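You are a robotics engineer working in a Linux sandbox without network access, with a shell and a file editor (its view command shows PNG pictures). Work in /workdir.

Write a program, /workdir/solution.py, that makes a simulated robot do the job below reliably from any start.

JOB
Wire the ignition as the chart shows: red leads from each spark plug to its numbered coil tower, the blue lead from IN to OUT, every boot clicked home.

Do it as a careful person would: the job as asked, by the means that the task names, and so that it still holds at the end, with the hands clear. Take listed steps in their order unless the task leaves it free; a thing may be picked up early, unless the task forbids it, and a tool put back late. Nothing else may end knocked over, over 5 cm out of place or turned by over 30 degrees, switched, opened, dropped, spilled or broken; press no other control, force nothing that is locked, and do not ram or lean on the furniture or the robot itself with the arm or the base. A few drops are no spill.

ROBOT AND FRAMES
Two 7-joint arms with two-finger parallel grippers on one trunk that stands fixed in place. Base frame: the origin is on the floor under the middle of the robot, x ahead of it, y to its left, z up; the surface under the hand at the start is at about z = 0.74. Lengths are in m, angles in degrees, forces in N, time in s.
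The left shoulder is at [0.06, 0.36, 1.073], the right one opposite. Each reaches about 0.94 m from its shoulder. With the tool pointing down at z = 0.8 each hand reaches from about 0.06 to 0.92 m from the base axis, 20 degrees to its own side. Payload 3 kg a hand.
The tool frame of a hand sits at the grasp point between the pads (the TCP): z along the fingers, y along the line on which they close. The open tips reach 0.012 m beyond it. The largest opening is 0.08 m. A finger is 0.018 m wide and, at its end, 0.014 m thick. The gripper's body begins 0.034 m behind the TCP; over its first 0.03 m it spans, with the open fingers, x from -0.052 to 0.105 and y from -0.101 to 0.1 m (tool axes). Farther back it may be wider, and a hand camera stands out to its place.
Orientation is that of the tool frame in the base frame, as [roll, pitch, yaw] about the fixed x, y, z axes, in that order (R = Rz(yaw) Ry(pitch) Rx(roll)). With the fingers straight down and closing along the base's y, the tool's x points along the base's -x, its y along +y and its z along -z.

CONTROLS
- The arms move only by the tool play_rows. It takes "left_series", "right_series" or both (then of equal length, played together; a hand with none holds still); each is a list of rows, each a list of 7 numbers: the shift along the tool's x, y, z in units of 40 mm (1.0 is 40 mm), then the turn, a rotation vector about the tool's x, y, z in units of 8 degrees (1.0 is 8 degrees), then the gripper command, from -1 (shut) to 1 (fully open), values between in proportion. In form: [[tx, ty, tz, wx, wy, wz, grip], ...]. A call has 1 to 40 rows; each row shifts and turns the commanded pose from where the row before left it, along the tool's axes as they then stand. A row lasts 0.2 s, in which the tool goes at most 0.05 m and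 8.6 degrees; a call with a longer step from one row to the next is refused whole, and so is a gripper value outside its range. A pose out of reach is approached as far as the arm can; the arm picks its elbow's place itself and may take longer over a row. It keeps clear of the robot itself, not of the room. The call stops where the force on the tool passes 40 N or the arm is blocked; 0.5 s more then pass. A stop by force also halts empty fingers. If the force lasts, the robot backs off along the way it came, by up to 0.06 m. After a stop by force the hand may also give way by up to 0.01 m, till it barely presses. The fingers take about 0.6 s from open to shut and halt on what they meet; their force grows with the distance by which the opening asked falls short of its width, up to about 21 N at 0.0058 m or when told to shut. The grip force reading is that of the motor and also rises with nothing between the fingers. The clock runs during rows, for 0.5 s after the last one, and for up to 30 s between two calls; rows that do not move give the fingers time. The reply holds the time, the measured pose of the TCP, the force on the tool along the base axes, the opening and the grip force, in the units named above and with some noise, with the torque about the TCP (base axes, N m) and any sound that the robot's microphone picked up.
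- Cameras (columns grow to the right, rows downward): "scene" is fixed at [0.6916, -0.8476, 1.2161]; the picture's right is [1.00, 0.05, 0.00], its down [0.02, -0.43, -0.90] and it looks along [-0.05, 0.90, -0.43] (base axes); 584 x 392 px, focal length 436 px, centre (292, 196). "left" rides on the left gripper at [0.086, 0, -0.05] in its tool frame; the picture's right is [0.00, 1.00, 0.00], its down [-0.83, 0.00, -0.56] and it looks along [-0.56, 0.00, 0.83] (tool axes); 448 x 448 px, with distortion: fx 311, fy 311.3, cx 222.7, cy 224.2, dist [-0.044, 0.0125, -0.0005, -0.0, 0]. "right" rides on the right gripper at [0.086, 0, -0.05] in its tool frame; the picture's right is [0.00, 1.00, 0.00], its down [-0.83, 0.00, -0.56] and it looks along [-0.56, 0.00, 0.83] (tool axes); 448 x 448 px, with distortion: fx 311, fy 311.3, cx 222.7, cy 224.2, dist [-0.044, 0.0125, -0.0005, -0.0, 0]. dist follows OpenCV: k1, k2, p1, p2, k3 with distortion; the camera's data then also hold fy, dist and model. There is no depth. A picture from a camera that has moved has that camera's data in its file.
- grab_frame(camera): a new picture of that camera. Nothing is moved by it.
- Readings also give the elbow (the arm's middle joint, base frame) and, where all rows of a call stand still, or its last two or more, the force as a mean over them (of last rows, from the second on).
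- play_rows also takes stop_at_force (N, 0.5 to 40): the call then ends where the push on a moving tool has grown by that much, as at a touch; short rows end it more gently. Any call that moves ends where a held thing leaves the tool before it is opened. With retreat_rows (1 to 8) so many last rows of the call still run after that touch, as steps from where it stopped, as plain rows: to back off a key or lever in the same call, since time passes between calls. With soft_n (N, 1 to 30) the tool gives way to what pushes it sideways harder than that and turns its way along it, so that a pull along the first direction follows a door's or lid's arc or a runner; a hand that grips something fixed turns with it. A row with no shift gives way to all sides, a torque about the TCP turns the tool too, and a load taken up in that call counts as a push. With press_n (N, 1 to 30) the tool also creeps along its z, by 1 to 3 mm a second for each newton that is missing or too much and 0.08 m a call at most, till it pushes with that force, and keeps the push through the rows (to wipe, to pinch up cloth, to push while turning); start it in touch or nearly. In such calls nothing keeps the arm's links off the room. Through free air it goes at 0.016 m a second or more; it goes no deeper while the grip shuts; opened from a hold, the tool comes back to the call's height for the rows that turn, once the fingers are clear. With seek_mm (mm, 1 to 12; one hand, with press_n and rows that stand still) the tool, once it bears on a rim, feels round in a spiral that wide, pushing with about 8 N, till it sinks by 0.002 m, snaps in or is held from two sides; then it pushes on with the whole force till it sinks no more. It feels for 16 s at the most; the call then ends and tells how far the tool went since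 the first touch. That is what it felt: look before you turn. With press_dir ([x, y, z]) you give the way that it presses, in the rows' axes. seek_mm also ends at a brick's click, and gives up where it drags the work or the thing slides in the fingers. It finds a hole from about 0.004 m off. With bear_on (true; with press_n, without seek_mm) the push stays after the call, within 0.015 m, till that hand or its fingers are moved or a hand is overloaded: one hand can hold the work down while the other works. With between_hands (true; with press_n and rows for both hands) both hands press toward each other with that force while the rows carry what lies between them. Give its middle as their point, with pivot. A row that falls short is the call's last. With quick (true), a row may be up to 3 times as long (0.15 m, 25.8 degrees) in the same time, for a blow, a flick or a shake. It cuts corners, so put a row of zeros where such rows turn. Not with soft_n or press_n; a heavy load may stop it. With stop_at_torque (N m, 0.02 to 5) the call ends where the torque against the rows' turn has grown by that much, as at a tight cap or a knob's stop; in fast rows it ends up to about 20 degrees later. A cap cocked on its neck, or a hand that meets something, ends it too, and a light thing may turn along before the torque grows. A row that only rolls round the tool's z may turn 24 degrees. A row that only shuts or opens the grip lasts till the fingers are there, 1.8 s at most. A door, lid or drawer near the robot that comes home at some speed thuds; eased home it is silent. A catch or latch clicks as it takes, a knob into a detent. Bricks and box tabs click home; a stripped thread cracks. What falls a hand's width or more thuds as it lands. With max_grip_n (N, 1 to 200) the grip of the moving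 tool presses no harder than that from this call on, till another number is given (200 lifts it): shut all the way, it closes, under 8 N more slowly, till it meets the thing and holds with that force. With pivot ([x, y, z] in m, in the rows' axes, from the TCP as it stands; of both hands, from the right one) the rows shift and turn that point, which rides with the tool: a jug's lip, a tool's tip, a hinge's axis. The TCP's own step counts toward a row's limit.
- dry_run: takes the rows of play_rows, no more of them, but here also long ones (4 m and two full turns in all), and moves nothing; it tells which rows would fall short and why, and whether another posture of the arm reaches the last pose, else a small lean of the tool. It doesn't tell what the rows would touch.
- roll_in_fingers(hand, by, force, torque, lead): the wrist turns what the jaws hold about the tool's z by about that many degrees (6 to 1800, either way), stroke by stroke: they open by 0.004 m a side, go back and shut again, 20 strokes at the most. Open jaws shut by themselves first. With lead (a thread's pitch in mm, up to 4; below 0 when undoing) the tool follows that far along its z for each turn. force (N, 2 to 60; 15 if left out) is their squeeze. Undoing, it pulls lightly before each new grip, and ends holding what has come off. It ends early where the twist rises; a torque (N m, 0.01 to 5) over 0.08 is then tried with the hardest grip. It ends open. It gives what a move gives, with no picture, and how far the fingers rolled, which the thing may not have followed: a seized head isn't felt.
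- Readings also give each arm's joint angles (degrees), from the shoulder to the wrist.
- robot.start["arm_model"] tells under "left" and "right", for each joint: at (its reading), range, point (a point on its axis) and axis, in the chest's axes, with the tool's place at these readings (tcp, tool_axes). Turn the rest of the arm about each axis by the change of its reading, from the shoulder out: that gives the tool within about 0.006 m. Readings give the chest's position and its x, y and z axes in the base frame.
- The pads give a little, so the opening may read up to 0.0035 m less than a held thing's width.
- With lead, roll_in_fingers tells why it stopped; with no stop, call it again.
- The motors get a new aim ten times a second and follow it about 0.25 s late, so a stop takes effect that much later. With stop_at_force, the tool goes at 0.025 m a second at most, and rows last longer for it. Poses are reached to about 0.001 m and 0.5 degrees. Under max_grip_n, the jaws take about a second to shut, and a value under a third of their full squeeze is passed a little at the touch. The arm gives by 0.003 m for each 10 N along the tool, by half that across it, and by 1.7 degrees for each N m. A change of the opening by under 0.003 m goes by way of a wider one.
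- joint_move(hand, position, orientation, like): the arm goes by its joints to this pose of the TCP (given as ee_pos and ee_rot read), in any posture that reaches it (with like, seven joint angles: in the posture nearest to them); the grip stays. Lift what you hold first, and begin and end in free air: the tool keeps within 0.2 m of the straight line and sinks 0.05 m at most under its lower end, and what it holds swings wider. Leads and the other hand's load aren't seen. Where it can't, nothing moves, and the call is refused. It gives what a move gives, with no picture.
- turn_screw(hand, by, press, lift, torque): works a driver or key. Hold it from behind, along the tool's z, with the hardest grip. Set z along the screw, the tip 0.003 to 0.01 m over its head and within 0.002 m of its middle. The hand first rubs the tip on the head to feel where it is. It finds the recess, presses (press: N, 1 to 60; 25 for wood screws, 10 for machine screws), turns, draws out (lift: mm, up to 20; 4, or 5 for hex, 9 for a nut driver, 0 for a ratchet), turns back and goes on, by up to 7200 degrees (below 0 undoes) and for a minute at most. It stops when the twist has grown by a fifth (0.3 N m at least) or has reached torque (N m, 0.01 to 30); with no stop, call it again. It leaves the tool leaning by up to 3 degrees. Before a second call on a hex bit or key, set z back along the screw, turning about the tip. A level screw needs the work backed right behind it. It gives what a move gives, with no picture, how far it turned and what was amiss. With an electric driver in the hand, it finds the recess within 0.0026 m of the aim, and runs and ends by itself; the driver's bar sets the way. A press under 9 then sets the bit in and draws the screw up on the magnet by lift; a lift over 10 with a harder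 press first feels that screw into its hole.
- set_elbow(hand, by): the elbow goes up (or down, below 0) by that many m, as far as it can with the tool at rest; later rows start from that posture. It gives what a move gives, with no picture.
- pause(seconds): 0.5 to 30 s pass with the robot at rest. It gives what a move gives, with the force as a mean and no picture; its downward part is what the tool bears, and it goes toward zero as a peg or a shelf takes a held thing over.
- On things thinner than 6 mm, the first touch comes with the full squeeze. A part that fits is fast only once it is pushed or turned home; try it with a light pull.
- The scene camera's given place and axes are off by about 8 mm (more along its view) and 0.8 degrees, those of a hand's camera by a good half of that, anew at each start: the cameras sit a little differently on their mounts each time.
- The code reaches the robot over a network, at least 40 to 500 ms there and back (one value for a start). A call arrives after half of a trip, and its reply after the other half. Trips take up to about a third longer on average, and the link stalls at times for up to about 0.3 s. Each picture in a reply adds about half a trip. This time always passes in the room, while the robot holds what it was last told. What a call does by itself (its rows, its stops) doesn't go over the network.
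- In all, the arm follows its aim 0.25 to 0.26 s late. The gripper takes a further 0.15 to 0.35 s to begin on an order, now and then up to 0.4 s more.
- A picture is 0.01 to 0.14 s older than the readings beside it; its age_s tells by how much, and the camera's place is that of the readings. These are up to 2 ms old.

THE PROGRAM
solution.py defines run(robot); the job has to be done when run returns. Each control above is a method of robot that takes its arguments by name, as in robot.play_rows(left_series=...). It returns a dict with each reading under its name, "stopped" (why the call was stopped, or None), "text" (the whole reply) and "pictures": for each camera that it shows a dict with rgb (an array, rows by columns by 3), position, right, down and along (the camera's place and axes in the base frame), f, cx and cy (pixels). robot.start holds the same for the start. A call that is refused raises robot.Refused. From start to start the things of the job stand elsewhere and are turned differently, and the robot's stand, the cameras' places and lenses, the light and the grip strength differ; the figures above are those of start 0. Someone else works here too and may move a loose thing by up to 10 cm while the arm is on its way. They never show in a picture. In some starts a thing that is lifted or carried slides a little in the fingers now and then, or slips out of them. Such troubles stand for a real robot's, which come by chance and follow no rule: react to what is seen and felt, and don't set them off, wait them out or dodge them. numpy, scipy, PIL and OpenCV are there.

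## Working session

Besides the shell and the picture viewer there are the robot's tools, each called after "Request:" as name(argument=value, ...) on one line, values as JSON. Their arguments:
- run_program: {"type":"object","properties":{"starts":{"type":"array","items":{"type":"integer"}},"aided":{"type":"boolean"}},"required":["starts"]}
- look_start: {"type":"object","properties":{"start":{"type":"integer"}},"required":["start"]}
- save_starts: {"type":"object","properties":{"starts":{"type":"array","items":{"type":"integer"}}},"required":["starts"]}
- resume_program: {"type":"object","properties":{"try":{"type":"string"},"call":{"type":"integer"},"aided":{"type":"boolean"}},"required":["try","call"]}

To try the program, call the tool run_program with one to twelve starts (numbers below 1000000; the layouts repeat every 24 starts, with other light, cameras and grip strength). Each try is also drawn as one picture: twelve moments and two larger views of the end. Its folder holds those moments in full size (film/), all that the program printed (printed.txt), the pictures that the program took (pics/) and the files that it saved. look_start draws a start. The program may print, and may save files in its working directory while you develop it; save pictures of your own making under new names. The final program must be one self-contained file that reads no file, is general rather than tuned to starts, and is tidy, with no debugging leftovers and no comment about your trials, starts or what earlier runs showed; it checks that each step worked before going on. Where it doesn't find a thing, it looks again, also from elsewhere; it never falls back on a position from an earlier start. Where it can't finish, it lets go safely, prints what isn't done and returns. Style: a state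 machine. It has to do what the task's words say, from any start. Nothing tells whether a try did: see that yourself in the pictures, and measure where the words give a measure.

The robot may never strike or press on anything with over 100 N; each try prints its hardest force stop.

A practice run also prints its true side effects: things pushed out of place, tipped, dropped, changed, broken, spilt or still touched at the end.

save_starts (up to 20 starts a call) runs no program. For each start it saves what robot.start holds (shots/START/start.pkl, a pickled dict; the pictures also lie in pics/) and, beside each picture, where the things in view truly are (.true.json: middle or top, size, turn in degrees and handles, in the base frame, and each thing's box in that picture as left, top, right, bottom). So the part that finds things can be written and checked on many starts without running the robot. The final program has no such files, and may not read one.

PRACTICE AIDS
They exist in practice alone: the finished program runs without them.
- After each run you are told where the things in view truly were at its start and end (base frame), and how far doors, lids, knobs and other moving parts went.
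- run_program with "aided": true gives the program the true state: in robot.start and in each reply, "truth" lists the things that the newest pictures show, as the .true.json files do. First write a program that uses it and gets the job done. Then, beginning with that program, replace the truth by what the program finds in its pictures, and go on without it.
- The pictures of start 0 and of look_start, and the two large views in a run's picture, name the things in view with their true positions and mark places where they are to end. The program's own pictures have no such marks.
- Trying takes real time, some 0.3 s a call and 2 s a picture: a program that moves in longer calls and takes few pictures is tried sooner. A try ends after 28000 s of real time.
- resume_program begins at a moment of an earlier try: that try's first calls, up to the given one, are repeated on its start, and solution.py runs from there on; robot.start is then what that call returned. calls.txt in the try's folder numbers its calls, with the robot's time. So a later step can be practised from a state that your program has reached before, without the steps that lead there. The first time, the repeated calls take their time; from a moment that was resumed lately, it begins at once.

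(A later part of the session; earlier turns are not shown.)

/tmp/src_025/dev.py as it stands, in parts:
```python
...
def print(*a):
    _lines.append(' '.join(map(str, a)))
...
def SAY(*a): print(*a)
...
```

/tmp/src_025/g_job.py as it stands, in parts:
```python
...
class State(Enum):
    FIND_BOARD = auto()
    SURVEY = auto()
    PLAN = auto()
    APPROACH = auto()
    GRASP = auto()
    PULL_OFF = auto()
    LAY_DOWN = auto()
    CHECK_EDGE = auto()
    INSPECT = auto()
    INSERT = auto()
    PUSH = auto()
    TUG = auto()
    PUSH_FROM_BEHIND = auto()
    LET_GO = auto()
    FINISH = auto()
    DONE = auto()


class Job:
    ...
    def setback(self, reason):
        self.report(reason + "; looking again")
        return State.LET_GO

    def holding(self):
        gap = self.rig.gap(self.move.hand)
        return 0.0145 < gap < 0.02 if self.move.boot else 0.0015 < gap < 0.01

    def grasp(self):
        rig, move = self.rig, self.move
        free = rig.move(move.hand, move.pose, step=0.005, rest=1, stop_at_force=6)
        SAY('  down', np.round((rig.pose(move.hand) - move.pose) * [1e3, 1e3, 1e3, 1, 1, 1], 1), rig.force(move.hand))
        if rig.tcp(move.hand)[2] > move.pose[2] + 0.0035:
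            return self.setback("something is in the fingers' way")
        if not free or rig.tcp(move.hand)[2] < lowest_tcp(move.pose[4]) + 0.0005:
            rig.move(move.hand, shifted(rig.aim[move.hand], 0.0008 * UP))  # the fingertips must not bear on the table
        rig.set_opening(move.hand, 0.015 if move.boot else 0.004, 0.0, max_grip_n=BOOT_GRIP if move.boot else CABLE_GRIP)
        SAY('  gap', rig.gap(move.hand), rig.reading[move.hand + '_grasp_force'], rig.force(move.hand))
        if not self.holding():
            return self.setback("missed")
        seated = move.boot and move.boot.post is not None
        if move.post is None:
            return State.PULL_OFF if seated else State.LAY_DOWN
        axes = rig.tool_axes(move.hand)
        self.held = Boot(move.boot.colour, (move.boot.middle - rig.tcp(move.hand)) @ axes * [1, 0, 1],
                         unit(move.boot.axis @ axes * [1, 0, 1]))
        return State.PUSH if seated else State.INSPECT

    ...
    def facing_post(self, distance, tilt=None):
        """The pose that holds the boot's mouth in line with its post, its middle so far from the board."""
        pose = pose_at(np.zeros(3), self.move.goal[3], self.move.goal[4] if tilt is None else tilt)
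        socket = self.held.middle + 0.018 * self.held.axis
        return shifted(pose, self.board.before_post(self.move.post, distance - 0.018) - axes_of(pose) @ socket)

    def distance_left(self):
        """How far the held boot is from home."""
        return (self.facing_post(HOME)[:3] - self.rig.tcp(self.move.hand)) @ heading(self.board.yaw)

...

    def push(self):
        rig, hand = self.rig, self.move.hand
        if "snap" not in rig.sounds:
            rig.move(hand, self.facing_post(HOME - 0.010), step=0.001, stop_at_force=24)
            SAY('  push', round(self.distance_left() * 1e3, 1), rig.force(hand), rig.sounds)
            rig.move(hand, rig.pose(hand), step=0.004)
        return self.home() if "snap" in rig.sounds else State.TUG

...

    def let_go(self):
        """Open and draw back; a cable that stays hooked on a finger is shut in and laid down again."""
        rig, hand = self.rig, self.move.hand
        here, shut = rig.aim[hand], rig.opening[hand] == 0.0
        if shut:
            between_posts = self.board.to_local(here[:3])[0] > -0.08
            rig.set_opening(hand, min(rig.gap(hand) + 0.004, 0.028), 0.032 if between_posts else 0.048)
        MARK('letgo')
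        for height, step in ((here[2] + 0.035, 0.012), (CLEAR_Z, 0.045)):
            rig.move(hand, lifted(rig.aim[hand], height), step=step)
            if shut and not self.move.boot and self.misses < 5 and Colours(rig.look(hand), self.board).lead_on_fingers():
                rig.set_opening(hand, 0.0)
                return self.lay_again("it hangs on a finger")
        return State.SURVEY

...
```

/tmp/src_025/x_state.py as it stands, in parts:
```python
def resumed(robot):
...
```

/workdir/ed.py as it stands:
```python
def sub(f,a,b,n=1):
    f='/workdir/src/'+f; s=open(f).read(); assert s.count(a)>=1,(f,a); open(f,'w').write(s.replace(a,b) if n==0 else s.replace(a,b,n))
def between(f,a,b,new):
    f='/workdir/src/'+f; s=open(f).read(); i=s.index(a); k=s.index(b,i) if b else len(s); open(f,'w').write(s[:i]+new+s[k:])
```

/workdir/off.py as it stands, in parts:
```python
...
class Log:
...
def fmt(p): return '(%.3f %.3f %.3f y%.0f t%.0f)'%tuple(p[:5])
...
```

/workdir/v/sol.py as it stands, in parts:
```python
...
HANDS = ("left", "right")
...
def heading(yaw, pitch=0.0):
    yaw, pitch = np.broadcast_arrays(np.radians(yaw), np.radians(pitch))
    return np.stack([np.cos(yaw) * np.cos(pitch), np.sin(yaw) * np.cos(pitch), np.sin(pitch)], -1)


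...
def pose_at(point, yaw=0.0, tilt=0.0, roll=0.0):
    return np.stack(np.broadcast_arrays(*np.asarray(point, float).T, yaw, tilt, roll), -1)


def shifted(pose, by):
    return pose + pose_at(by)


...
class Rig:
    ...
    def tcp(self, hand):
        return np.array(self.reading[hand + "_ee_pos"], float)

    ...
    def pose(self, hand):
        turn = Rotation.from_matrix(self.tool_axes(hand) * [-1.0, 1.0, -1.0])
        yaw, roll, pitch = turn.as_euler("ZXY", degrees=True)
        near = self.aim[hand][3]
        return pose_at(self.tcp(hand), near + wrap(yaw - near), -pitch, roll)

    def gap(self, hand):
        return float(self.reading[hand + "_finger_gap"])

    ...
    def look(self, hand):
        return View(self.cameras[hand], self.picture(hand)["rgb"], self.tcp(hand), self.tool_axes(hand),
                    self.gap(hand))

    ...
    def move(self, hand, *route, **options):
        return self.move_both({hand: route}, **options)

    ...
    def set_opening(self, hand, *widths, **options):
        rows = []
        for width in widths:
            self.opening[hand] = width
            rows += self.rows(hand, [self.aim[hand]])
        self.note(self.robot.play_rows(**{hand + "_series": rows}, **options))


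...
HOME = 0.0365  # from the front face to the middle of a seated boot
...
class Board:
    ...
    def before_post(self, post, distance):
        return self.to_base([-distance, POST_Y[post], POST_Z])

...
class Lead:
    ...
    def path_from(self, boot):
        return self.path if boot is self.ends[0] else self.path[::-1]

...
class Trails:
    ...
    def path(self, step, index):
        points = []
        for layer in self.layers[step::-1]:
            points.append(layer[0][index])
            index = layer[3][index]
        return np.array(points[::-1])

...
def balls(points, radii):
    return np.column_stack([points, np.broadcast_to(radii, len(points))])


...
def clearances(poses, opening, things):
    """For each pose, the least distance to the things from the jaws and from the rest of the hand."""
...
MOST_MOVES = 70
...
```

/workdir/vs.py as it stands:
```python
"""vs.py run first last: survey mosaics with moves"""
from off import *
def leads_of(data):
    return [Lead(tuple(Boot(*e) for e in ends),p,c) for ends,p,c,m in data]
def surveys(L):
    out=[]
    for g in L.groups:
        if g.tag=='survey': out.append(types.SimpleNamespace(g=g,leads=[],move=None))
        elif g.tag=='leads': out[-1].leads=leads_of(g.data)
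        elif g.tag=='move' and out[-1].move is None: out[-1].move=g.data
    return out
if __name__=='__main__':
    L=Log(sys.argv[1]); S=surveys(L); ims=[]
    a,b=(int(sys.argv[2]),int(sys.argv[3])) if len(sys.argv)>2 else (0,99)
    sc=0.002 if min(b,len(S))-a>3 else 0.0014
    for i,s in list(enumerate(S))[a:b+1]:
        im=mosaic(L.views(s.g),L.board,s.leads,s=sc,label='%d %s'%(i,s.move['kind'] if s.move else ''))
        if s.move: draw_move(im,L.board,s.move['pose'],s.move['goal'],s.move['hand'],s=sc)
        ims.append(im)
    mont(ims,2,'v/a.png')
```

```bash
cd /workdir && cat > t_stub.py <<'E'
from vs import *
import re,os
rows=[]
for run in sorted(glob.glob('runs/02[45]_*')+glob.glob('runs/01[3457]_*')):
    if not os.path.exists(run+'/log.pkl'): continue
    try: L=Log('./'+run)
    except Exception as e: continue
    if L.board is None: continue
    S=surveys(L)
    txt=open(run+'/say.txt').read().split('\nS')[1:]
    for i,s in enumerate(S):
        if not s.move or i>=len(txt): continue
        stubs=[l.path_from(e)[:5] for l in s.leads for e in l.ends if e.post is not None]
        if not stubs or s.move['kind'].startswith('RE'): continue
        c=[min(x[0] for x in clearances(s.move['pose'][None],0.03,balls(np.array([st[k] for st in stubs]),0.0035))) for k in range(5)]
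        if min(c)<0.004:
            m=re.search(r'down (.*)',txt[i])
            print(run[5:],i,s.move['kind'],fmt(s.move['pose']),np.round(np.array(c)*1e3),'BLOCK' if "fingers' way" in txt[i] else '',m and m.group(1))
E
python t_stub.py
```

```text
013_start0 8 PLUG4 (0.644 0.140 0.755 y79 t18) [22. 16. 10.  5.  0.]  [-0.3  0.2 -0.  -0.1 -0.1  0.1] [ 0.3  0.3 -1. ]
013_start0 11 PLUG3 (0.657 -0.176 0.756 y-77 t23) [  9.   3.  -3.  -8. -11.] BLOCK [ 2.2 -0.1  4.  -0.  -0.2  1. ] [0.1 0.  5.1]
013_start0 12 PLUG3 (0.657 -0.176 0.756 y-77 t23) [ 9.  3. -2. -8. -8.]  [ 1.7 -0.   3.2 -0.  -0.1  1. ] [0.6 0.8 5.7]
013_start0 15 PLUG9 (0.649 -0.185 0.756 y87 t23) [12.  7.  4.  5.  6.]  [ 0.2 -0.8  0.  -0.2  0.1 -0.3] [ 1.  -0.2  0.2]
013_start11 8 PLUG4 (0.644 0.121 0.755 y83 t13) [18. 13.  8.  2. -4.]  [-0.2  0.3  0.9 -0.3  0.   0.1] [-0.4  0.4 -0.3]
013_start13 11 PLUG4 (0.653 0.178 0.756 y78 t23) [12.  7.  1. -4. -8.]  [ 0.1  0.8  1.4  0.  -0.2 -0.8] [-1.2  0.6  4.2]
013_start13 16 PLUG3 (0.647 -0.150 0.755 y-76 t13) [14.  9.  3. -2. -7.]  [ 0.3 -0.5  1.1 -0.1 -0.1  0. ] [-0.8  0.4  0.9]
013_start15 7 PLUG4 (0.652 0.183 0.756 y81 t23) [11.  6.  0. -5. -9.]  [ 0.   1.   1.8  0.  -0.3 -0.7] [-2.   0.4  4.8]
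013_start15 10 PLUG3 (0.649 -0.174 0.755 y-80 t18) [15.  9.  4. -1. -7.]  [ 0.1 -0.7  1.3 -0.   0.   0.3] [-0.7 -0.9  2. ]
013_start19 7 PLUG4 (0.652 0.186 0.756 y77 t23) [15.  9.  3. -1. -5.]  [ 0.2 -0.6  0.5 -0.1 -0.1 -0.4] [-0.2  0.4  2.4]
013_start19 11 PLUG3 (0.646 -0.153 0.755 y-74 t13) [15.  9.  4. -1. -5.]  [-0.7 -0.5  0.4 -0.1 -0.2  0.3] [-0.8  0.   1.6]
013_start19 14 PLUG9 (0.646 -0.145 0.755 y91 t18) [15.  9.  5.  3.  5.]  [-0.5 -0.   0.3  0.2  0.1  0. ] [ 0.8 -0.2 -0.3]
013_start3 9 PLUG4 (0.656 0.183 0.756 y76 t23) [11.  6.  0. -5. -7.]  [ 0.3 -0.1  1.1  0.  -0.3 -0.7] [-1.7  0.6  3.8]
013_start3 14 PLUG3 (0.662 -0.103 0.756 y-70 t23) [ 9.  7.  4.  1. -1.]  [-1.1  0.1 -0.9 -0.3 -0.1  0.1] [-0.1  0.5  1.3]
013_start5 7 PLUG4 (0.634 0.152 0.756 y84 t23) [26. 20. 15.  9.  3.]  [ 0.1 -0.4 -0.4 -0.   0.1 -0.1] [0.1 0.9 0.8]
013_start5 11 PLUG3 (0.648 -0.126 0.755 y-75 t13) [18. 12.  7.  2. -3.]  [ 0.6 -0.8  0.4 -0.  -0.2  0.2] [-0.1 -1.   0. ]
013_start8 7 PLUG6 (0.669 0.128 0.755 y81 t13) [ 7.  6.  5.  3. -0.] BLOCK [ 0.8  0.7  9.6 -0.3  0.2  0.1] [-0.2  0.2  0.9]
013_start8 8 PLUG6 (0.669 0.127 0.755 y82 t13) [7. 6. 5. 3. 0.]  [ 0.3  0.5  0.2 -0.1  0.   0.2] [0.3 0.4 0.2]
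013_start8 11 PLUG4 (0.649 0.192 0.756 y77 t23) [19. 13.  8.  2. -2.]  [ 0.3 -0.5 -0.2  0.2  0.  -0.1] [ 0.3 -0.8  0.1]
024_start10 11 PLUG3 (0.642 -0.139 0.755 y-94 t13) [15. 10.  4. -2. -8.]  [ 0.  -0.9  0.9 -0.1 -0.3  0.5] [ 0.1 -0.2  2.8]
024_start11 5 PLUG6 (0.636 0.082 0.755 y89 t13) [23. 17. 11.  5. -0.]  [-0.2 -0.2  0.8 -0.   0.1  0.1] [-0.5 -0.5  0.1]
024_start11 8 PLUG4 (0.647 0.186 0.756 y88 t23) [11.  5. -1. -4. -4.]  [-0.3 -0.8 -0.1 -0.1  0.  -0.1] [-0.6 -0.2  0.8]
024_start11 11 PLUG3 (0.653 -0.183 0.756 y-79 t23) [11.  6.  1. -4. -5.]  [-0.3  0.5  0.7  0.2 -0.4  0.6] [-0.3 -0.5  2.7]
024_start18 12 PLUG4 (0.654 0.203 0.756 y96 t23) [  4.  -2.  -8. -11. -11.] BLOCK [ 1.5  0.3  8.4 -0.1  0.  -1.2] [-1.  -0.3  2.1]
024_start18 13 PLUG4 (0.654 0.203 0.756 y96 t23) [  4.  -2.  -8. -11. -11.] BLOCK [ 1.7  0.8  6.2 -0.4  0.1 -2.1] [-2.  -0.7  3. ]
024_start18 14 PLUG4 (0.654 0.203 0.756 y96 t23) [  4.  -2.  -8. -11. -11.] BLOCK [ 1.9  0.2  9.   0.2  0.  -0.8] [ 0.5 -0.7  3.1]
024_start18 16 PLUG4 (0.654 0.186 0.759 y95 t13) [ 6.  0. -4. -3. -1.]  [-0.3  0.4  0.4 -0.2 -0.3 -0.4] [0.9 0.3 2.1]
024_start18 20 PLUG3 (0.631 -0.155 0.755 y-96 t13) [23. 17. 12.  7.  3.]  [-0.3 -0.5 -0.2  0.1 -0.1 -0.1] [ 0.3  0.2 -0.2]
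024_start21 10 PLUG4 (0.645 0.217 0.756 y86 t23) [16. 10.  4. -1. -7.]  [ 1.3 -0.9  1.   0.1  0.  -0.6] [-0.5 -1.3  2.1]
024_start21 15 PLUG3 (0.645 -0.151 0.755 y-89 t13) [15.  9.  4. -2. -8.]  [-0.4 -0.2  0.6 -0.  -0.2  0.3] [-0.8 -1.   1.2]
024_start4 6 PLUG6 (0.651 0.129 0.755 y84 t18) [11.  7.  5.  3.  1.]  [ 0.9 -0.4  0.1 -0.  -0.1 -0.3] [-0.4  0.2 -0.2]
024_start6 5 PLUG6 (0.653 0.066 0.757 y90 t18) [11.  7.  6.  5.  4.]  [-0.9 -0.9  0.3  0.1 -0.2  0. ] [-0.5 -0.1  0. ]
024_start6 8 PLUG4 (0.643 0.180 0.755 y87 t18) [17. 11.  5.  1. -5.]  [-0.8 -0.3  0.2  0.  -0.3 -0.1] [-0.3  0.   1.4]
024_start6 13 PLUG3 (0.627 -0.144 0.758 y-107 t13) [24. 18. 12.  7.  4.]  [-0.5  0.4  0.1 -0.3  0.  -0.2] [0. 1. 0.]
024_start8 9 PLUG4 (0.648 0.214 0.756 y79 t23) [13.  7.  2. -4. -6.]  [ 0.7 -0.9  0.3  0.2 -0.1 -0.3] [-0.2  0.7  1.4]
024_start8 14 PLUG3 (0.649 -0.168 0.755 y-85 t13) [12.  7.  2. -1. -0.]  [-0.1 -0.  -0.   0.1  0.  -0.1] [-0.6 -0.2 -0.6]
025_start1 15 PLUG4 (0.637 0.110 0.755 y80 t18) [26. 20. 14.  8.  3.]  [-0.6 -0.4 -0.5 -0.2 -0.2 -0.1] [-0.4 -0.7  1.1]
025_start1 18 PLUG3 (0.646 -0.153 0.756 y-83 t23) [15.  9.  3. -3. -8.]  [-0.6  0.2  0.2  0.1 -0.2  0.5] [0.2 0.  2.6]
025_start12 9 PLUG4 (0.634 0.108 0.755 y92 t13) [23. 17. 12.  6.  1.]  [ 0.1 -0.3  0.3 -0.  -0.2  0.1] [-0.9  0.4  0.6]
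025_start12 12 PLUG3 (0.640 -0.146 0.755 y-86 t18) [20. 14.  8.  2. -3.]  [ 0.7  0.3  0.5 -0.   0.   0.2] [ 0.5 -0.6  1.9]
025_start14 6 PLUG6 (0.639 0.095 0.755 y90 t13) [21. 15.  9.  3. -3.]  [ 0.3  0.1  0.6  0.2  0.2 -0.1] [-1.4 -0.3  1.6]
025_start14 12 PLUG3 (0.641 -0.149 0.755 y-90 t18) [17. 12.  6.  0. -5.]  [ 1.1  0.2  1.4  0.2 -0.1  0.6] [ 0.2 -0.4  2.3]
025_start16 11 PLUG4 (0.644 0.110 0.755 y85 t18) [17. 11.  5. -0. -6.]  [-0.3 -0.4  1.   0.  -0.2 -0.4] [0.  0.1 2.4]
025_start16 14 PLUG3 (0.648 -0.162 0.755 y-88 t18) [12.  7.  1. -4. -8.]  [-0.4 -0.9  1.   0.  -0.3  0.4] [ 0.4 -0.1  3.2]
025_start2 10 PLUG4 (0.637 0.160 0.756 y90 t23) [21. 15.  9.  4. -1.]  [ 0.9  0.2 -0.5 -0.  -0.1 -0.5] [ 0.1 -0.1  2.5]
025_start2 13 PLUG3 (0.641 -0.099 0.755 y-89 t13) [18. 12.  7.  1. -5.]  [ 0.2 -0.4  1.1 -0.2 -0.2  0.3] [0.3 0.4 3. ]
025_start20 7 PLUG4 (0.640 0.158 0.756 y85 t23) [21. 15.  9.  4. -2.]  [ 0.9 -0.4  0.7  0.   0.  -0.3] [-0.2  0.7  1.9]
025_start20 10 PLUG3 (0.640 -0.101 0.755 y-88 t13) [20. 15.  9.  3. -3.]  [ 0.2 -0.3  1.5  0.2 -0.2  0.2] [ 0.7 -0.3  1.4]
025_start22 9 PLUG4 (0.638 0.159 0.756 y84 t23) [24. 18. 12.  7.  1.]  [-0.5 -0.3 -0.8 -0.  -0.3 -0.3] [-1.  -1.1  1.5]
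025_start22 12 PLUG3 (0.653 -0.096 0.756 y-86 t23) [ 7.  1. -5. -9. -9.]  [ 1.   0.4  0.9  0.  -0.1  0.3] [ 0.7 -0.2  2.1]
025_start23 7 PLUG4 (0.645 0.113 0.755 y89 t13) [14.  8.  3. -3. -3.]  [-0.1  0.9  0.8  0.  -0.3  0. ] [-0.8  1.   1.4]
025_start23 10 PLUG3 (0.650 -0.150 0.756 y-80 t23) [10.  4. -1. -6. -7.]  [ 0.5  0.   0.2  0.1 -0.1  0.5] [ 0.  -0.2  3.1]
025_start7 9 PLUG4 (0.653 0.168 0.756 y84 t23) [ 9.  4. -2. -8. -9.] BLOCK [ 2.2 -0.3  7.2 -0.3  0.  -1.1] [-0.7  0.5  4.2]
025_start7 10 PLUG4 (0.653 0.168 0.756 y84 t23) [ 9.  4. -2. -8. -9.] BLOCK [ 1.2 -0.2  5.2 -0.  -0.1 -1.4] [-3.1  1.9  2.8]
025_start7 11 PLUG4 (0.653 0.168 0.756 y84 t23) [ 9.  4. -2. -8. -9.]  [-0.7  0.7  2.3  0.3 -0.1 -0.8] [-1.7  0.1  5.6]
025_start7 14 PLUG3 (0.647 -0.124 0.755 y-87 t18) [13.  7.  1. -3. -4.]  [-1.5 -0.3  0.3 -0.1  0.   0. ] [0.4 1.  0.8]
025_start9 7 PLUG4 (0.637 0.154 0.756 y87 t23) [23. 18. 12.  6.  1.]  [-0.2  0.   0.1 -0.1 -0.2 -0.4] [ 0.8 -0.3  1.3]
```

```bash
cd /workdir && python - <<'E'
from ed import *
sub('g_job.py','''    PUSH = auto()
    TUG = auto()
''','''    LOOSEN = auto()
    PUSH = auto()
''')
sub('g_job.py','return State.PUSH if seated else State.INSPECT','return State.LOOSEN if seated else State.INSPECT')
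between('g_job.py','    def push(self):','    def let_go(self):','''    def loosen(self):
        """Draw a boot back a little that is on its post without a click heard, to push it home anew."""
        self.rig.move(self.move.hand, self.facing_post(HOME + 0.012), step=0.002, stop_at_force=25)
        SAY('  loosen', round(self.distance_left() * 1e3, 1), self.rig.force(self.move.hand), self.rig.sounds)
        self.rig.sounds.clear()
        return State.PUSH if self.holding() else self.setback("it slipped out")

    def clicks_toward(self, pose, force):
        """Push toward a pose and ease off, unless the click has come already; whether it was heard."""
        rig, hand = self.rig, self.move.hand
        if "snap" not in rig.sounds:
            rig.move(hand, pose, step=0.001, stop_at_force=force)
            SAY('  push', force, round(self.distance_left() * 1e3, 1), rig.gap(hand), rig.force(hand), rig.sounds)
            rig.move(hand, rig.pose(hand), step=0.004)
        return "snap" in rig.sounds

    def home(self):
        self.clicked.add(self.move.post)
        self.tried.clear()
        return State.LET_GO

    def push(self):
        """Push the boot till it clicks; a stiff one gets a second, harder push."""
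        for beyond, force in ((0.010, 24), (0.016, 32)):
            if self.clicks_toward(self.facing_post(HOME - beyond), force):
                return self.home()
        return State.PUSH_FROM_BEHIND

    def push_from_behind(self):
        """Where the fingers only slide along the boot, shut them round the cable and push on the boot's end."""
        rig, move = self.rig, self.move
        rig.set_opening(move.hand, 0.026)
        behind = pose_at(self.board.before_post(move.post, HOME + 0.038), *rig.aim[move.hand][3:5])
        rig.move(move.hand, behind, step=0.01)
        rig.set_opening(move.hand, 0.0)
        stroke = 0.045 if self.holding() else 0.022  # the boot may have slid back between the fingers
        clicked = self.clicks_toward(shifted(behind, stroke * heading(self.board.yaw)), 34)
        return self.home() if clicked else self.setback("no click")

''')
E
cat mkres.py src/x_go.py src/x_state.py | cut -c1-250; cat build.py
```

```text
"""mkres.py RUN CALL: src/x_state.py with resumed(robot)"""
from vs import *
L=Log(sys.argv[1]); call=int(sys.argv[2]); c=L.tagged('calibrated')[0].data
G=[g for g in L.groups if g.call<=call]
m=([g.data for g in G if g.tag=='move' and g.data] or [None])[-1]
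leads=leads_of(([g.data for g in G if g.tag=='leads'] or [[]])[-1])
filled=sorted({e.post for l in leads for e in l.ends}-{None})
s='''
def resumed(robot):
    job = Job(robot); rig = job.rig
    job.board = Board(%r, %r, %r, %r)
    for h, c in %r.items(): rig.cameras[h].correct(np.array(c))
    job.filled, job.clicked = set(%r), set(%r)
    for h in HANDS: rig.opening[h] = 0.0 if rig.gap(h) < 0.019 else rig.gap(h) if rig.gap(h) < 0.078 else 0.08
'''%(*map(float,c['board'][:3]),tuple(c['board'][3]),{h:c[h].tolist() for h in HANDS},filled,filled)
if m:
    l=min(leads,key=lambda l:cKDTree(l.points).query(m['pose'][:3])[0])
    s+='''    lead = Lead(tuple(Boot(c, np.array(p), np.array(a), s, k) for c, p, a, s, k in %r), np.array(%r), 15.0)
    job.move = m = Move(%r, np.array(%r), 0.02, 0.0, lead, goal=np.array(%r))
    if abs(rig.aim[m.hand][3]) > 90: rig.aim[m.hand] = m.goal; rig.aim[m.hand] = rig.pose(m.hand)
    m.route = %s
'''%([(e.colour,e.middle.tolist(),e.axis.tolist(),float(e.score),e.post) for e in l.ends],np.round(l.path,4).tolist(),m['hand'],m['pose'].tolist(),m['goal'].tolist(),
    'trailing_route(m.goal, %s, leg_length(lead.colour))'%m['kind'][5:] if 'carry' in m['kind'] else '[lifted(m.goal, DRAG_Z)]')
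open('src/x_state.py','w').write(s+'    return job\n')

def run(robot):
    job = resumed(robot); rig = job.rig; job.move = None; state = State.SURVEY
    for h in HANDS: rig.aim[h] = np.zeros(6); rig.aim[h] = rig.pose(h)
    job.moves_made = MOST_MOVES - NMOVES
    while state is not State.DONE:
        state = getattr(job, state.name.lower())()
NMOVES = 3

def resumed(robot):
    job = Job(robot); rig = job.rig
    job.board = Board(0.8247994212931837, 0.20552102582390191, -0.06137850112846199, (4, 6, 7, 5))
    for h, c in {'left': [-0.007358299927067293, 0.002784346359560371, 0.001495186258259126, -0.004538832248777704, 0.012017617375630873, 0.013416994532856514], 'right': [-0.0017032026139764816, 0.003288653055418634, -0.004745345140121516, -0.0034229
    job.filled, job.clicked = set([2, 7]), set([2, 7])
    for h in HANDS: rig.opening[h] = 0.0 if rig.gap(h) < 0.019 else rig.gap(h) if rig.gap(h) < 0.078 else 0.08
    lead = Lead(tuple(Boot(c, np.array(p), np.array(a), s, k) for c, p, a, s, k in [('red', [0.7276341601178669, 0.06338006431357812, 0.7487], [0.12477325673527812, -0.9921852822954351, 0.0], 0.7786236882209778, None), ('red', [0.7849251607225891, 0.
    job.move = m = Move('left', np.array([0.7318579351258011, 0.27013784970176435, 0.752, 11.07518990599153, 0.0, 0.0]), 0.02, 0.0, lead, goal=np.array([0.564478193461133, -0.09420027528767011, 0.754, -190.9361748240549, 0.0, 0.0]))
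    rig.aim[m.hand] = m.goal; rig.aim[m.hand] = rig.pose(m.hand)
    m.route = trailing_route(m.goal, 75, leg_length(lead.colour))
    return job
"""build.py [final]: concatenates src into solution.py"""
import glob,sys,re
s=''.join(open(f).read() for f in sorted(glob.glob('/workdir/src/[a-w]_*.py')))
if 'final' in sys.argv:
    s=''.join(l for l in s.splitlines(True) if not re.match(r'\s*(MARK|SAY|HELD)\(',l))
else:
    s+=''.join(open('/workdir/src/'+f).read() for f in sys.argv[1:])+open('/workdir/src/dev.py').read()
open('/workdir/solution.py','w').write(s); compile(s,'solution.py','exec'); print(len(s.splitlines()),'lines')
```

```bash
cd /workdir && python mkres.py 025_start1 211 && cat > src/x_reseat.py <<'E'

def run(robot):
    job = resumed(robot); rig = job.rig; job.move = None; state = State.SURVEY
    for h in HANDS: rig.aim[h] = np.zeros(6); rig.aim[h] = rig.pose(h)
    job.moves_made = MOST_MOVES - 5; cleared = False
    while state is not State.DONE:
        if state is State.PLAN and job.moves_made == MOST_MOVES - 3 and not cleared:
            job.clicked -= {1, 6, 7}; cleared = True
        state = getattr(job, state.name.lower())()
E
python build.py x_state.py x_reseat.py
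```

```text
1697 lines
```

Request:
resume_program(try="025_start1", call=211, aided=true)

```text
start 1: the program ran to its end; ended at 760 s after 149 calls; force stops 0; side effects: none; picture: runs/026_start1/film.png
truly, at the start (base frame, m): red lead middle [0.722, 0.138, 0.744]; black lead boot middle [0.665, 0.249, 0.749], turned 10.0 degrees; black lead boot middle [0.736, 0.262, 0.749], turned 11.0 degrees; red lead middle [0.733, -0.191, 0.744]; black lead boot middle [0.685, -0.076, 0.749], turned 6.0 degrees; black lead boot middle [0.756, -0.069, 0.749], turned 6.0 degrees; red lead middle [0.609, -0.185, 0.744]; black lead boot middle [0.578, -0.306, 0.749], turned -178.0 degrees; black lead boot middle [0.65, -0.303, 0.749], turned -178.0 degrees; red lead middle [0.769, 0.286, 0.744]; black lead boot middle [0.712, 0.183, 0.749], turned 160.0 degrees; black lead boot middle [0.78, 0.159, 0.749], turned 160.0 degrees; blue lead middle [0.759, -0.423, 0.744]; blue lead boot middle [0.703, -0.34, 0.749], turned 13.0 degrees; blue lead boot middle [0.773, -0.323, 0.749], turned 13.0 degrees
truly, at the end (base frame, m): red lead middle [0.694, 0.005, 0.779]; black lead boot middle [0.788, 0.146, 0.795], turned -90.0 degrees; black lead boot middle [0.788, -0.134, 0.795], turned -90.0 degrees; red lead middle [0.691, -0.048, 0.776]; black lead boot middle [0.788, 0.086, 0.795], turned -90.0 degrees; black lead boot middle [0.788, -0.179, 0.795], turned -90.0 degrees; red lead middle [0.647, -0.384, 0.744]; black lead boot middle [0.612, -0.505, 0.749], turned -177.0 degrees; black lead boot middle [0.691, -0.503, 0.749], turned -178.0 degrees; red lead middle [0.769, 0.285, 0.744]; black lead boot middle [0.713, 0.182, 0.749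], turned 162.0 degrees; black lead boot middle [0.783, 0.156, 0.749], turned 164.0 degrees; blue lead middle [0.759, -0.426, 0.744]; blue lead boot middle [0.703, -0.34, 0.749], turned 13.0 degrees; blue lead boot middle [0.772, -0.33, 0.749], turned 16.0 degrees
END filled [1, 2, 6, 7] clicked [1, 2, 6, 7] moves 30 real 320 cpu 76
```

```bash
cd /workdir && cut -c1-170 runs/026_start1/say.txt; sed -n '/PLUG6/,$p' runs/026_start1/say.txt | head -0
```

```text
  heard []
S0 t=473 #14 r[P2,P7]c12 r[0.93,0.92]c14 r[0.98,0.93]c15 r[0.91,0.89]c15 b[0.99,0.97]c12
> right red PLUG6 (0.632 0.055 0.755 y93 t18) op36 c0.3 -> (0.796 -0.135 0.795 y0 t18)
  hover [-0.1  2.1  0. ] -1 True 0.85
  down [-0.2 -0.3  1.  -0.  -0.2 -0.1] [0.3 0.1 0.4]
  gap 0.0172 21.1 [-1.2  0.2 -0.2]
  inspect 0.88 seen-held [0.4 0.1] 0 | true-seen [ 0.7 -0.5  0. ] 1
  pre [-0.7  0.7  0.8  0.1  0.1  0.1]
  pre [ 0.  -0.2  0.2 -0.3  0.  -0.4]
  in 0.7 [-3.   1.   1.6] []
  push 24 -0.4 0.0172 [-1.6 -0.3  2.2] ['snap']
  heard ['snap']
S1 t=540 #46 r[P6,0.94]c11 r[P2,P7]c12 r[0.95,0.91]c15 r[0.92,0.90]c15 b[1.00,0.98]c12
> left red PLUG1 (0.557 0.049 0.755 y-86 t-13) op36 c0.6 -> (0.796 0.145 0.795 y-180 t-13)
  hover [-0.2 -0.8  0. ] -1 True 0.83
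  down [1.2 0.1 0.4 0.2 0.1 0. ] [ 0.4 -0.2 -1.4]
  gap 0.0168 19.3 [-0.3  0.6  0.5]
  inspect 0.89 seen-held [-0.4 -1.8] 0 | true-seen [-0.3  0.6  0. ] -0
  pre [-0.4  0.  -0.1  0.1 -0.   0.1]
  pre [-0.4  0.  -0.1  0.1 -0.   0.1]
  in 0.8 [-2.8  0.7  1. ] []
  push 24 -3.4 0.0169 [-20.5   2.3   3.7] ['snap']
  heard ['snap']
S2 t=611 #76 r[P2,P7]c11 r[P1,P6]c11 r[0.96,0.90]c15 r[0.92,0.81]c15 b[1.02,0.99]c12
> right red REPLUG7 (0.786 -0.180 0.800 y0 t14) op30 c0.0 -> (0.786 -0.180 0.800 y0 t14)
  down [-0.1  1.5 -0.1  0.2  0.   0.3] [0.2 0.  0.5]
  gap 0.0173 20.7 [-1.4 -2.3 -0.1]
  loosen 11.9 [-0.2  0.2  0.2] ['pop']
  push 24 -0.1 0.0173 [-2.3 -1.8  2.7] ['snap']
  heard ['snap']
S3 t=659 #100 r[P1,P6]c12 r[P2,P7]c12 r[0.94,0.91]c14 r[0.92,0.80]c15 b[1.01,0.99]c12
> left red REPLUG1 (0.786 0.145 0.800 y0 t14) op30 c0.0 -> (0.786 0.145 0.800 y0 t14)
  down [-0.3  0.9 -0.8  0.2  0.1 -0.1] [-0.5  0.2  0.7]
  gap 0.017 18.4 [ 0.5 -0.2 -0.3]
  loosen 12.5 [ 0.1 -0.8 -0.5] ['pop']
  push 24 -1.1 0.017 [ 0.6 -1.   0.9] ['snap']
  heard ['snap']
S4 t=706 #124 r[P2,P7]c12 r[P1,P6]c12 r[0.99,0.94]c15 r[0.91,0.82]c16 b[0.99,0.98]c11
> right red REPLUG6 (0.786 -0.135 0.800 y0 t14) op30 c0.0 -> (0.786 -0.135 0.800 y0 t14)
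  down [-0.4 -0.8  0.  -0.1  0.   0.1] [-0.6 -0.1  0.5]
  gap 0.0174 21.3 [ 1.3  2.1 -0.1]
  loosen 12.6 [0.5 0.2 0.9] ['pop']
  push 24 -0.4 0.0175 [-0.4  0.5  0.3] ['snap']
  heard ['snap']
S5 t=750 #148 r[P1,P6]c11 r[P2,P7]c12 r[0.96,0.92]c15 r[0.92,0.81]c16 b[1.01,0.98]c12
Not done: spark plug 1 to tower 1, spark plug 4 to tower 4, IN to OUT
END filled [1, 2, 6, 7] clicked [1, 2, 6, 7] moves 30
```

```bash
cd /workdir && cat > src/x_reseat.py <<'E'

def run(robot):
    job = resumed(robot); rig = job.rig; job.move = None; state = State.SURVEY
    for h in HANDS: rig.aim[h] = np.zeros(6); rig.aim[h] = rig.pose(h)
    job.moves_made = MOST_MOVES - 2
    real = job.clicks_toward
    job.clicks_toward = lambda pose, force: real(pose, 7 if force < (33 if job.move.post == 6 else 30) else force)
    while state is not State.DONE:
        state = getattr(job, state.name.lower())()
E
python build.py x_state.py x_reseat.py
```

```text
1697 lines
```

Request:
resume_program(try="025_start1", call=211, aided=true)

```text
start 1: the program ran to its end; ended at 621 s after 76 calls; force stops 0; side effects: none; picture: runs/027_start1/film.png
truly, at the start (base frame, m): red lead middle [0.722, 0.138, 0.744]; black lead boot middle [0.665, 0.249, 0.749], turned 10.0 degrees; black lead boot middle [0.736, 0.262, 0.749], turned 11.0 degrees; red lead middle [0.733, -0.191, 0.744]; black lead boot middle [0.685, -0.076, 0.749], turned 6.0 degrees; black lead boot middle [0.756, -0.069, 0.749], turned 6.0 degrees; red lead middle [0.609, -0.185, 0.744]; black lead boot middle [0.578, -0.306, 0.749], turned -178.0 degrees; black lead boot middle [0.65, -0.303, 0.749], turned -178.0 degrees; red lead middle [0.769, 0.286, 0.744]; black lead boot middle [0.712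, 0.183, 0.749], turned 160.0 degrees; black lead boot middle [0.78, 0.159, 0.749], turned 160.0 degrees; blue lead middle [0.759, -0.423, 0.744]; blue lead boot middle [0.703, -0.34, 0.749], turned 13.0 degrees; blue lead boot middle [0.773, -0.323, 0.749], turned 13.0 degrees
truly, at the end (base frame, m): red lead middle [0.694, 0.005, 0.778]; black lead boot middle [0.788, 0.146, 0.795], turned -90.0 degrees; black lead boot middle [0.788, -0.134, 0.795], turned -90.0 degrees; red lead middle [0.691, -0.047, 0.774]; black lead boot middle [0.788, 0.086, 0.795], turned -90.0 degrees; black lead boot middle [0.788, -0.179, 0.795], turned -90.0 degrees; red lead middle [0.647, -0.384, 0.744]; black lead boot middle [0.612, -0.505, 0.749], turned -177.0 degrees; black lead boot middle [0.691, -0.503, 0.749], turned -178.0 degrees; red lead middle [0.769, 0.285, 0.744]; black lead boot middle [0.713, 0.182, 0.749], turned 162.0 degrees; black lead boot middle [0.783, 0.156, 0.749], turned 164.0 degrees; blue lead middle [0.759, -0.426, 0.744]; blue lead boot middle [0.703, -0.34, 0.749], turned 13.0 degrees; blue lead boot middle [0.772, -0.33, 0.749], turned 16.0 degrees
END filled [1, 2, 6, 7] clicked [1, 2, 6, 7] moves 30 real 215 cpu 42
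```

```bash
cd /workdir && cut -c1-170 runs/027_start1/say.txt; cat src/c_board.py
```

```text
  heard []
S0 t=473 #14 r[P2,P7]c11 r[0.95,0.94]c14 r[0.97,0.93]c15 r[0.92,0.91]c16 b[1.00,0.98]c12
> right red PLUG6 (0.632 0.055 0.755 y93 t18) op36 c0.3 -> (0.796 -0.135 0.795 y0 t18)
  hover [0.  1.5 0. ] -1 True 0.83
  down [-0.3 -0.8  1.   0.1 -0.1  0.1] [0.1 0.  0.2]
  gap 0.0171 20.7 [-0.5 -0.2 -0.2]
  inspect 0.89 seen-held [ 0.7 -0.1] 0 | true-seen [ 0.2  0.4 -0.3] 0
  pre [-0.4  1.2  0.5  0.2  0.1  0. ]
  pre [ 0.6 -0.1 -0.6  0.2 -0.4  0.1]
  in 0.7 [-4.7 -1.2  1.1] []
  push 7 -0.1 0.0171 [-2.6 -1.6  2. ] ['snap']
  heard ['snap']
S1 t=543 #47 r[P6,0.93]c11 r[P2,P7]c12 r[0.96,0.89]c15 r[0.92,0.88]c16 b[1.02,0.99]c12
> left red PLUG1 (0.557 0.050 0.755 y-85 t-13) op36 c0.6 -> (0.796 0.145 0.795 y-180 t-13)
  hover [-0.  -1.1  0. ] -3 True 0.82
  down [-0.   0.4  0.8  0.1 -0.1  0. ] [ 0.   0.1 -0.3]
  gap 0.0171 21.0 [-0.3  0.  -0.5]
  inspect 0.90 seen-held [-0.5 -0.6] 0 | true-seen [ 0.2  0.6 -0.4] -1
  pre [-0.1  0.5  0.   0.   0.1 -0.1]
  pre [-0.1  0.5  0.   0.   0.1 -0.1]
  in -0.1 [-1.4 -1.8 -3.5] ['snap']
  heard ['snap']
S2 t=608 #75 r[P2,P7]c12 r[P1,P6]c12 r[0.93,0.88]c15 r[0.90,0.79]c15 b[1.02,0.99]c12
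Not done: spark plug 1 to tower 1, spark plug 4 to tower 4, IN to OUT
END filled [1, 2, 6, 7] clicked [1, 2, 6, 7] moves 30


# ----------------------------------------------------------------------------- the board
# Board frame: x into the blocks from their front face, y to the left from the first plug, z as the base's.

POST_Y = np.array([0.0, -0.060, -0.120, -0.180, -0.250, -0.295, -0.340, -0.385, -0.430, -0.515])
PLUGS, TOWERS, IN, OUT = (0, 1, 2, 3), (4, 5, 6, 7), 8, 9
POST_Z = TABLE_Z + 0.055
BLOCK_TOP_Z = TABLE_Z + 0.1004
PLATE_Y = (-0.587, 0.062)
TABLE_FRONT, TABLE_Y = -0.300, (-0.85, 0.35)
HOME = 0.0365  # from the front face to the middle of a seated boot
NUMERAL_PIXEL = 0.0005
NUMERAL_MIDDLE = {"front": (0.0, TABLE_Z + 0.0823), "top": (0.0179, BLOCK_TOP_Z)}
NUMERAL_INK = np.array([[0.5, -0.7], [0.4, 0.0], [-0.4, 0.5], [-0.5, 0.2]]) / 1000  # left and up, of 1 to 4


@dataclass
class Board:
    x: float
    y: float
    yaw: float
    tower_of: tuple = TOWERS

    @property
    def axes(self):
        return np.array([heading(self.yaw), heading(self.yaw + 90), UP]).T

    def to_base(self, local):
        return np.asarray(local) @ self.axes.T + [self.x, self.y, 0.0]

    def to_local(self, points):
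        return (points - np.array([self.x, self.y, 0.0])) @ self.axes

    def margins(self, points):
        """Distances to the table's edge."""
        x, y, _ = np.moveaxis(self.to_local(points), -1, 0)
        return np.min([x - TABLE_FRONT, y - TABLE_Y[0], TABLE_Y[1] - y], axis=0)

    def before_post(self, post, distance):
        return self.to_base([-distance, POST_Y[post], POST_Z])

    def pairs(self):
        return [*zip(PLUGS, self.tower_of), (IN, OUT)]

    def mate(self, post):
        return next(a + b - post for a, b in self.pairs() if post in (a, b))

    def numeral(self, post, face):
        """Where the middle of the ink of a post's numeral is."""
        left, up = NUMERAL_INK[post if post in PLUGS else self.tower_of.index(post)]
        x, z = NUMERAL_MIDDLE[face]
        return self.to_base([x + up * (face == "top"), POST_Y[post] + left, z + up * (face == "front")])


@dataclass
class Numeral:
    point: np.ndarray
    shape: np.ndarray


def find_numerals(view, middle, left, up, extent, light):
    """Numerals, light on dark or dark on light, on a piece of a plane."""
    size = tuple(int(e / NUMERAL_PIXEL) for e in extent)
    corner = middle + (left * extent[0] + up * extent[1]) / 2
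    plane = (corner, -left * NUMERAL_PIXEL, -up * NUMERAL_PIXEL, size)
    grey = cv2.GaussianBlur(view.on_plane(view.rgb.mean(axis=2), *plane), (0, 0), 1.0)
    clear = view.on_plane(view.camera.free_of_fingers(view.gap).astype(np.float32), *plane) > 0.99
    kernel = cv2.getStructuringElement(cv2.MORPH_RECT, (51, 1))
    ground = cv2.morphologyEx(grey, cv2.MORPH_OPEN if light else cv2.MORPH_CLOSE, kernel)
    ink = np.abs(grey - ground)
    peak = cv2.dilate(ink, np.ones((13, 21), np.uint8))
    inked = (ink > 0.5 * peak) & (ink > 0.2 * np.maximum(grey, ground) + 4)
    count, labels, boxes, _ = cv2.connectedComponentsWithStats(inked.astype(np.uint8))
    found = []
    for label in range(1, count):
        x, y, width, height, area = boxes[label]
        around = np.s_[max(y - 3, 0):y + height + 3, max(x - 3, 0):x + width + 3]
        inside = x > 0 and y > 0 and x + width < size[0] and y + height < size[1]
        if not (inside and 26 <= width <= 44 and 40 <= height <= 54 and area > 350 and clear[around].all()):
            continue
        near = cv2.dilate((labels == label).astype(np.uint8), np.ones((5, 5), np.uint8))
        weight = (np.clip(ink / (peak + 1e-3) * 2.5 - 0.75, 0, 1) * near).astype(np.float32)
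        row, column = ndimage.center_of_mass(weight)
        shape = cv2.getRectSubPix(cv2.GaussianBlur(weight, (0, 0), 1.5), (48, 60), (column, row)).ravel()
        found.append(Numeral(corner - (left * column + up * row) * NUMERAL_PIXEL, unit(shape - shape.mean())))
    return found


def find_row(view, posts):
    """The four numerals on top of a block, from left to right, or None."""
    found = find_numerals(view, np.array([0.84, 0.0, BLOCK_TOP_Z]), heading(90), heading(0), (0.9, 0.24),
                          light=posts == TOWERS)
    found.sort(key=lambda numeral: -numeral.point[1])
    along = POST_Y[list(posts)] - POST_Y[list(posts)].mean()

    def misfit(row):
        points = np.array([numeral.point for numeral in row])
        stretch = along @ points / (along @ along)
        uneven = np.abs(points - points.mean(axis=0) - np.outer(along, stretch)).max()
        return uneven + 0.01 * abs(np.linalg.norm(stretch) - 1)

    best = min(combinations(found, 4), key=misfit, default=None)
    return best if best and misfit(best) < 0.002 else None


def board_from_rows(plugs, towers):
    """A first estimate of the board, with each plug matched to the tower that bears its numeral."""
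    points = np.array([numeral.point for numeral in (*plugs, *towers)])
    order = max(permutations(range(4)), key=lambda p: sum(plugs[i].shape @ towers[k].shape for i, k in enumerate(p)))
    board = Board(0.0, 0.0, yaw_of(points[0] - points[3] + points[4] - points[7]) - 90,
                  tuple(TOWERS[k] for k in order))
    offsets = points - [board.numeral(post, "top") for post in PLUGS + TOWERS]
    board.x, board.y = offsets.mean(axis=0)[:2]
    alike = min(plugs[i].shape @ towers[k].shape for i, k in enumerate(order))
    return board if np.abs(offsets - offsets.mean(axis=0)).max() < 0.025 and alike > 0.7 else None


def sight_numerals(board, views):
    """(view, post, face, pixel) for each numeral that the views show."""
    sightings = []
    ahead, left, _ = board.axes.T
    for view, post, face in product(views, PLUGS + TOWERS, NUMERAL_MIDDLE):
        expected = board.numeral(post, face)
        normal, up = (UP, ahead) if face == "top" else (-ahead, UP)
        if unit(view.eye - expected) @ normal < 0.35:
            continue
        found = find_numerals(view, expected, left, up, (0.06, 0.07), light=post in TOWERS)
        if found:
            nearest = min(found, key=lambda numeral: np.linalg.norm(numeral.point - expected))
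            sightings.append((view, post, face, view.pixels(nearest.point)))
    return sightings


def calibrate(board, cameras, views):
    """Fit the board's place and both cameras' mounts to the numerals; True if they agree."""
    def residuals(values):
        board.x, board.y, board.yaw = values[0], values[1], np.degrees(values[2])
        for camera, correction in zip(cameras, values[3:].reshape(-1, 6)):
            camera.correct(correction)
        misses = [view.pixels(board.numeral(post, face)) - pixel for view, post, face, pixel in sightings]
        return np.concatenate([*misses, 0.3 * values[3:] / np.tile([0.005] * 3 + [0.006] * 3, 2)])

    values = np.concatenate([[board.x, board.y, np.radians(board.yaw)], *[c.correction for c in cameras]])
    for scale in (3.0, 0.5):
        sightings = sight_numerals(board, views)
        values = least_squares(residuals, values, loss="soft_l1", f_scale=scale, x_scale=0.003).x
    good = np.linalg.norm(residuals(values)[:2 * len(sightings)].reshape(-1, 2), axis=1) < 1.2
    return all(sum(ok for ok, s in zip(good, sightings) if s[0].camera is camera) >= 20 for camera in cameras)
```

```bash
cd /workdir && python mkres.py 025_start1 225 && cat > src/x_reseat.py <<'E'

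def run(robot):
    job = resumed(robot); rig = job.rig; m = job.move; h = m.hand; m.post = 6; m.boot = m.lead.ends[0]
    def truth():
        rig.look('left'); rig.look('right')
        for t in REC.truth or []:
            if 'boot' in t['name'] and np.linalg.norm(np.subtract(t['centre'], rig.tcp(h))) < 0.06: print('   truth', {k: t[k] for k in t if k in ('centre', 'yaw', 'tilt')})
    truth(); print(rig.pose(h), rig.force(h), rig.reading[h + '_moment'])
    start = rig.aim[h]
    for force in (8, 16, 32):
        if 'snap' in rig.sounds: break
        ok = rig.move(h, shifted(start, [0.014, 0, 0]), step=0.001, stop_at_force=force)
        print(force, ok, rig.pose(h), rig.force(h), rig.reading[h + '_moment'], rig.sounds, rig.reading['stopped'])
        truth()
    print('END', rig.sounds)
E
python build.py x_state.py x_reseat.py
```

```text
1703 lines
```

Request:
resume_program(try="025_start1", call=225, aided=true)

```text
start 1: the program ran to its end; ended at 514 s after 7 calls; force stops 0; side effects: ig lead1 b is still touched; picture: runs/028_start1/film.png
truly, at the start (base frame, m): red lead middle [0.722, 0.138, 0.744]; black lead boot middle [0.665, 0.249, 0.749], turned 10.0 degrees; black lead boot middle [0.736, 0.262, 0.749], turned 11.0 degrees; red lead middle [0.733, -0.191, 0.744]; black lead boot middle [0.685, -0.076, 0.749], turned 6.0 degrees; black lead boot middle [0.756, -0.069, 0.749], turned 6.0 degrees; red lead middle [0.609, -0.185, 0.744]; black lead boot middle [0.578, -0.306, 0.749], turned -178.0 degrees; black lead boot middle [0.65, -0.303, 0.749], turned -178.0 degrees; red lead middle [0.769, 0.286, 0.744]; black lead boot middle [0.712, 0.183, 0.749], turned 160.0 degrees; black lead boot middle [0.78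, 0.159, 0.749], turned 160.0 degrees; blue lead middle [0.759, -0.423, 0.744]; blue lead boot middle [0.703, -0.34, 0.749], turned 13.0 degrees; blue lead boot middle [0.773, -0.323, 0.749], turned 13.0 degrees
truly, at the end (base frame, m): red lead middle [0.617, -0.111, 0.761]; black lead boot middle [0.557, 0.05, 0.749], turned 5.0 degrees; black lead boot middle [0.788, -0.134, 0.795], turned -90.0 degrees; red lead middle [0.691, -0.047, 0.774]; black lead boot middle [0.788, 0.086, 0.795], turned -90.0 degrees; black lead boot middle [0.788, -0.179, 0.795], turned -90.0 degrees; red lead middle [0.647, -0.384, 0.744]; black lead boot middle [0.612, -0.505, 0.749], turned -177.0 degrees; black lead boot middle [0.691, -0.503, 0.749], turned -178.0 degrees; red lead middle [0.769, 0.285, 0.744]; black lead boot middle [0.713, 0.182, 0.749], turned 162.0 degrees; black lead boot middle [0.783, 0.156, 0.749], turned 164.0 degrees; blue lead middle [0.759, -0.426, 0.744]; blue lead boot middle [0.703, -0.34, 0.749], turned 13.0 degrees; blue lead boot middle [0.772, -0.33, 0.749], turned 16.0 degrees; wiring chart middle [1.075, -0.018, 0.873], turned -86.0 degrees
END ['snap'] real 7 cpu 1
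```

```bash
cd /workdir && cut -c1-330 runs/028_start1/say.txt
```

```text
   truth {'centre': [0.787, -0.134, 0.795], 'yaw': -90.0, 'tilt': 90}
   truth {'centre': [0.788, -0.179, 0.795], 'yaw': -90.0, 'tilt': 90}
[ 0.7889     -0.1337      0.8011      0.03786449 18.10010308 -0.19010311] [ 0.  -0.4 -0.2] [0.0, -0.01, -0.01]
8 False [ 0.7901     -0.1339      0.8011      0.06926431 17.90002552 -0.09515944] [-1.5 -0.2 -3.7] [0.04, 0.07, -0.01] ['snap'] stopped in row 6 (right hand): the force on the tool changed by as much as was asked; the commanded pose now lies on the row's line, as far along as the tool got
   truth {'centre': [0.788, -0.134, 0.795], 'yaw': -90.0, 'tilt': 90}
   truth {'centre': [0.788, -0.179, 0.795], 'yaw': -90.0, 'tilt': 90}
END ['snap']
```

```bash
cd /workdir; ls runs/ | head -20; ls runs/028_start1 runs/028_start1/pics; ls v | head -40
```

```text
003_start1
004_start1
005_start1
006_start1
007_start0
007_start15
007_start4
007_start8
008_start0
008_start15
008_start4
008_start8
009_start0
010_start0
010_start15
010_start4
010_start8
011_start11
011_start13
011_start15
runs/028_start1:
calls.txt
film
film.png
log.pkl
pics
printed.txt
say.txt
solution.py

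runs/028_start1/pics:
265_left.json
265_left.png
266_right.json
266_right.png
267_left.json
267_left.png
268_right.json
268_right.png
270_left.json
270_left.png
272_right.json
272_right.png
a.png
b.png
first.pkl
m0.png
m12.png
m15.png
m18.png
m21.png
m3.png
m6.png
m9.png
n0.png
n16.png
n8.png
sol.py
```

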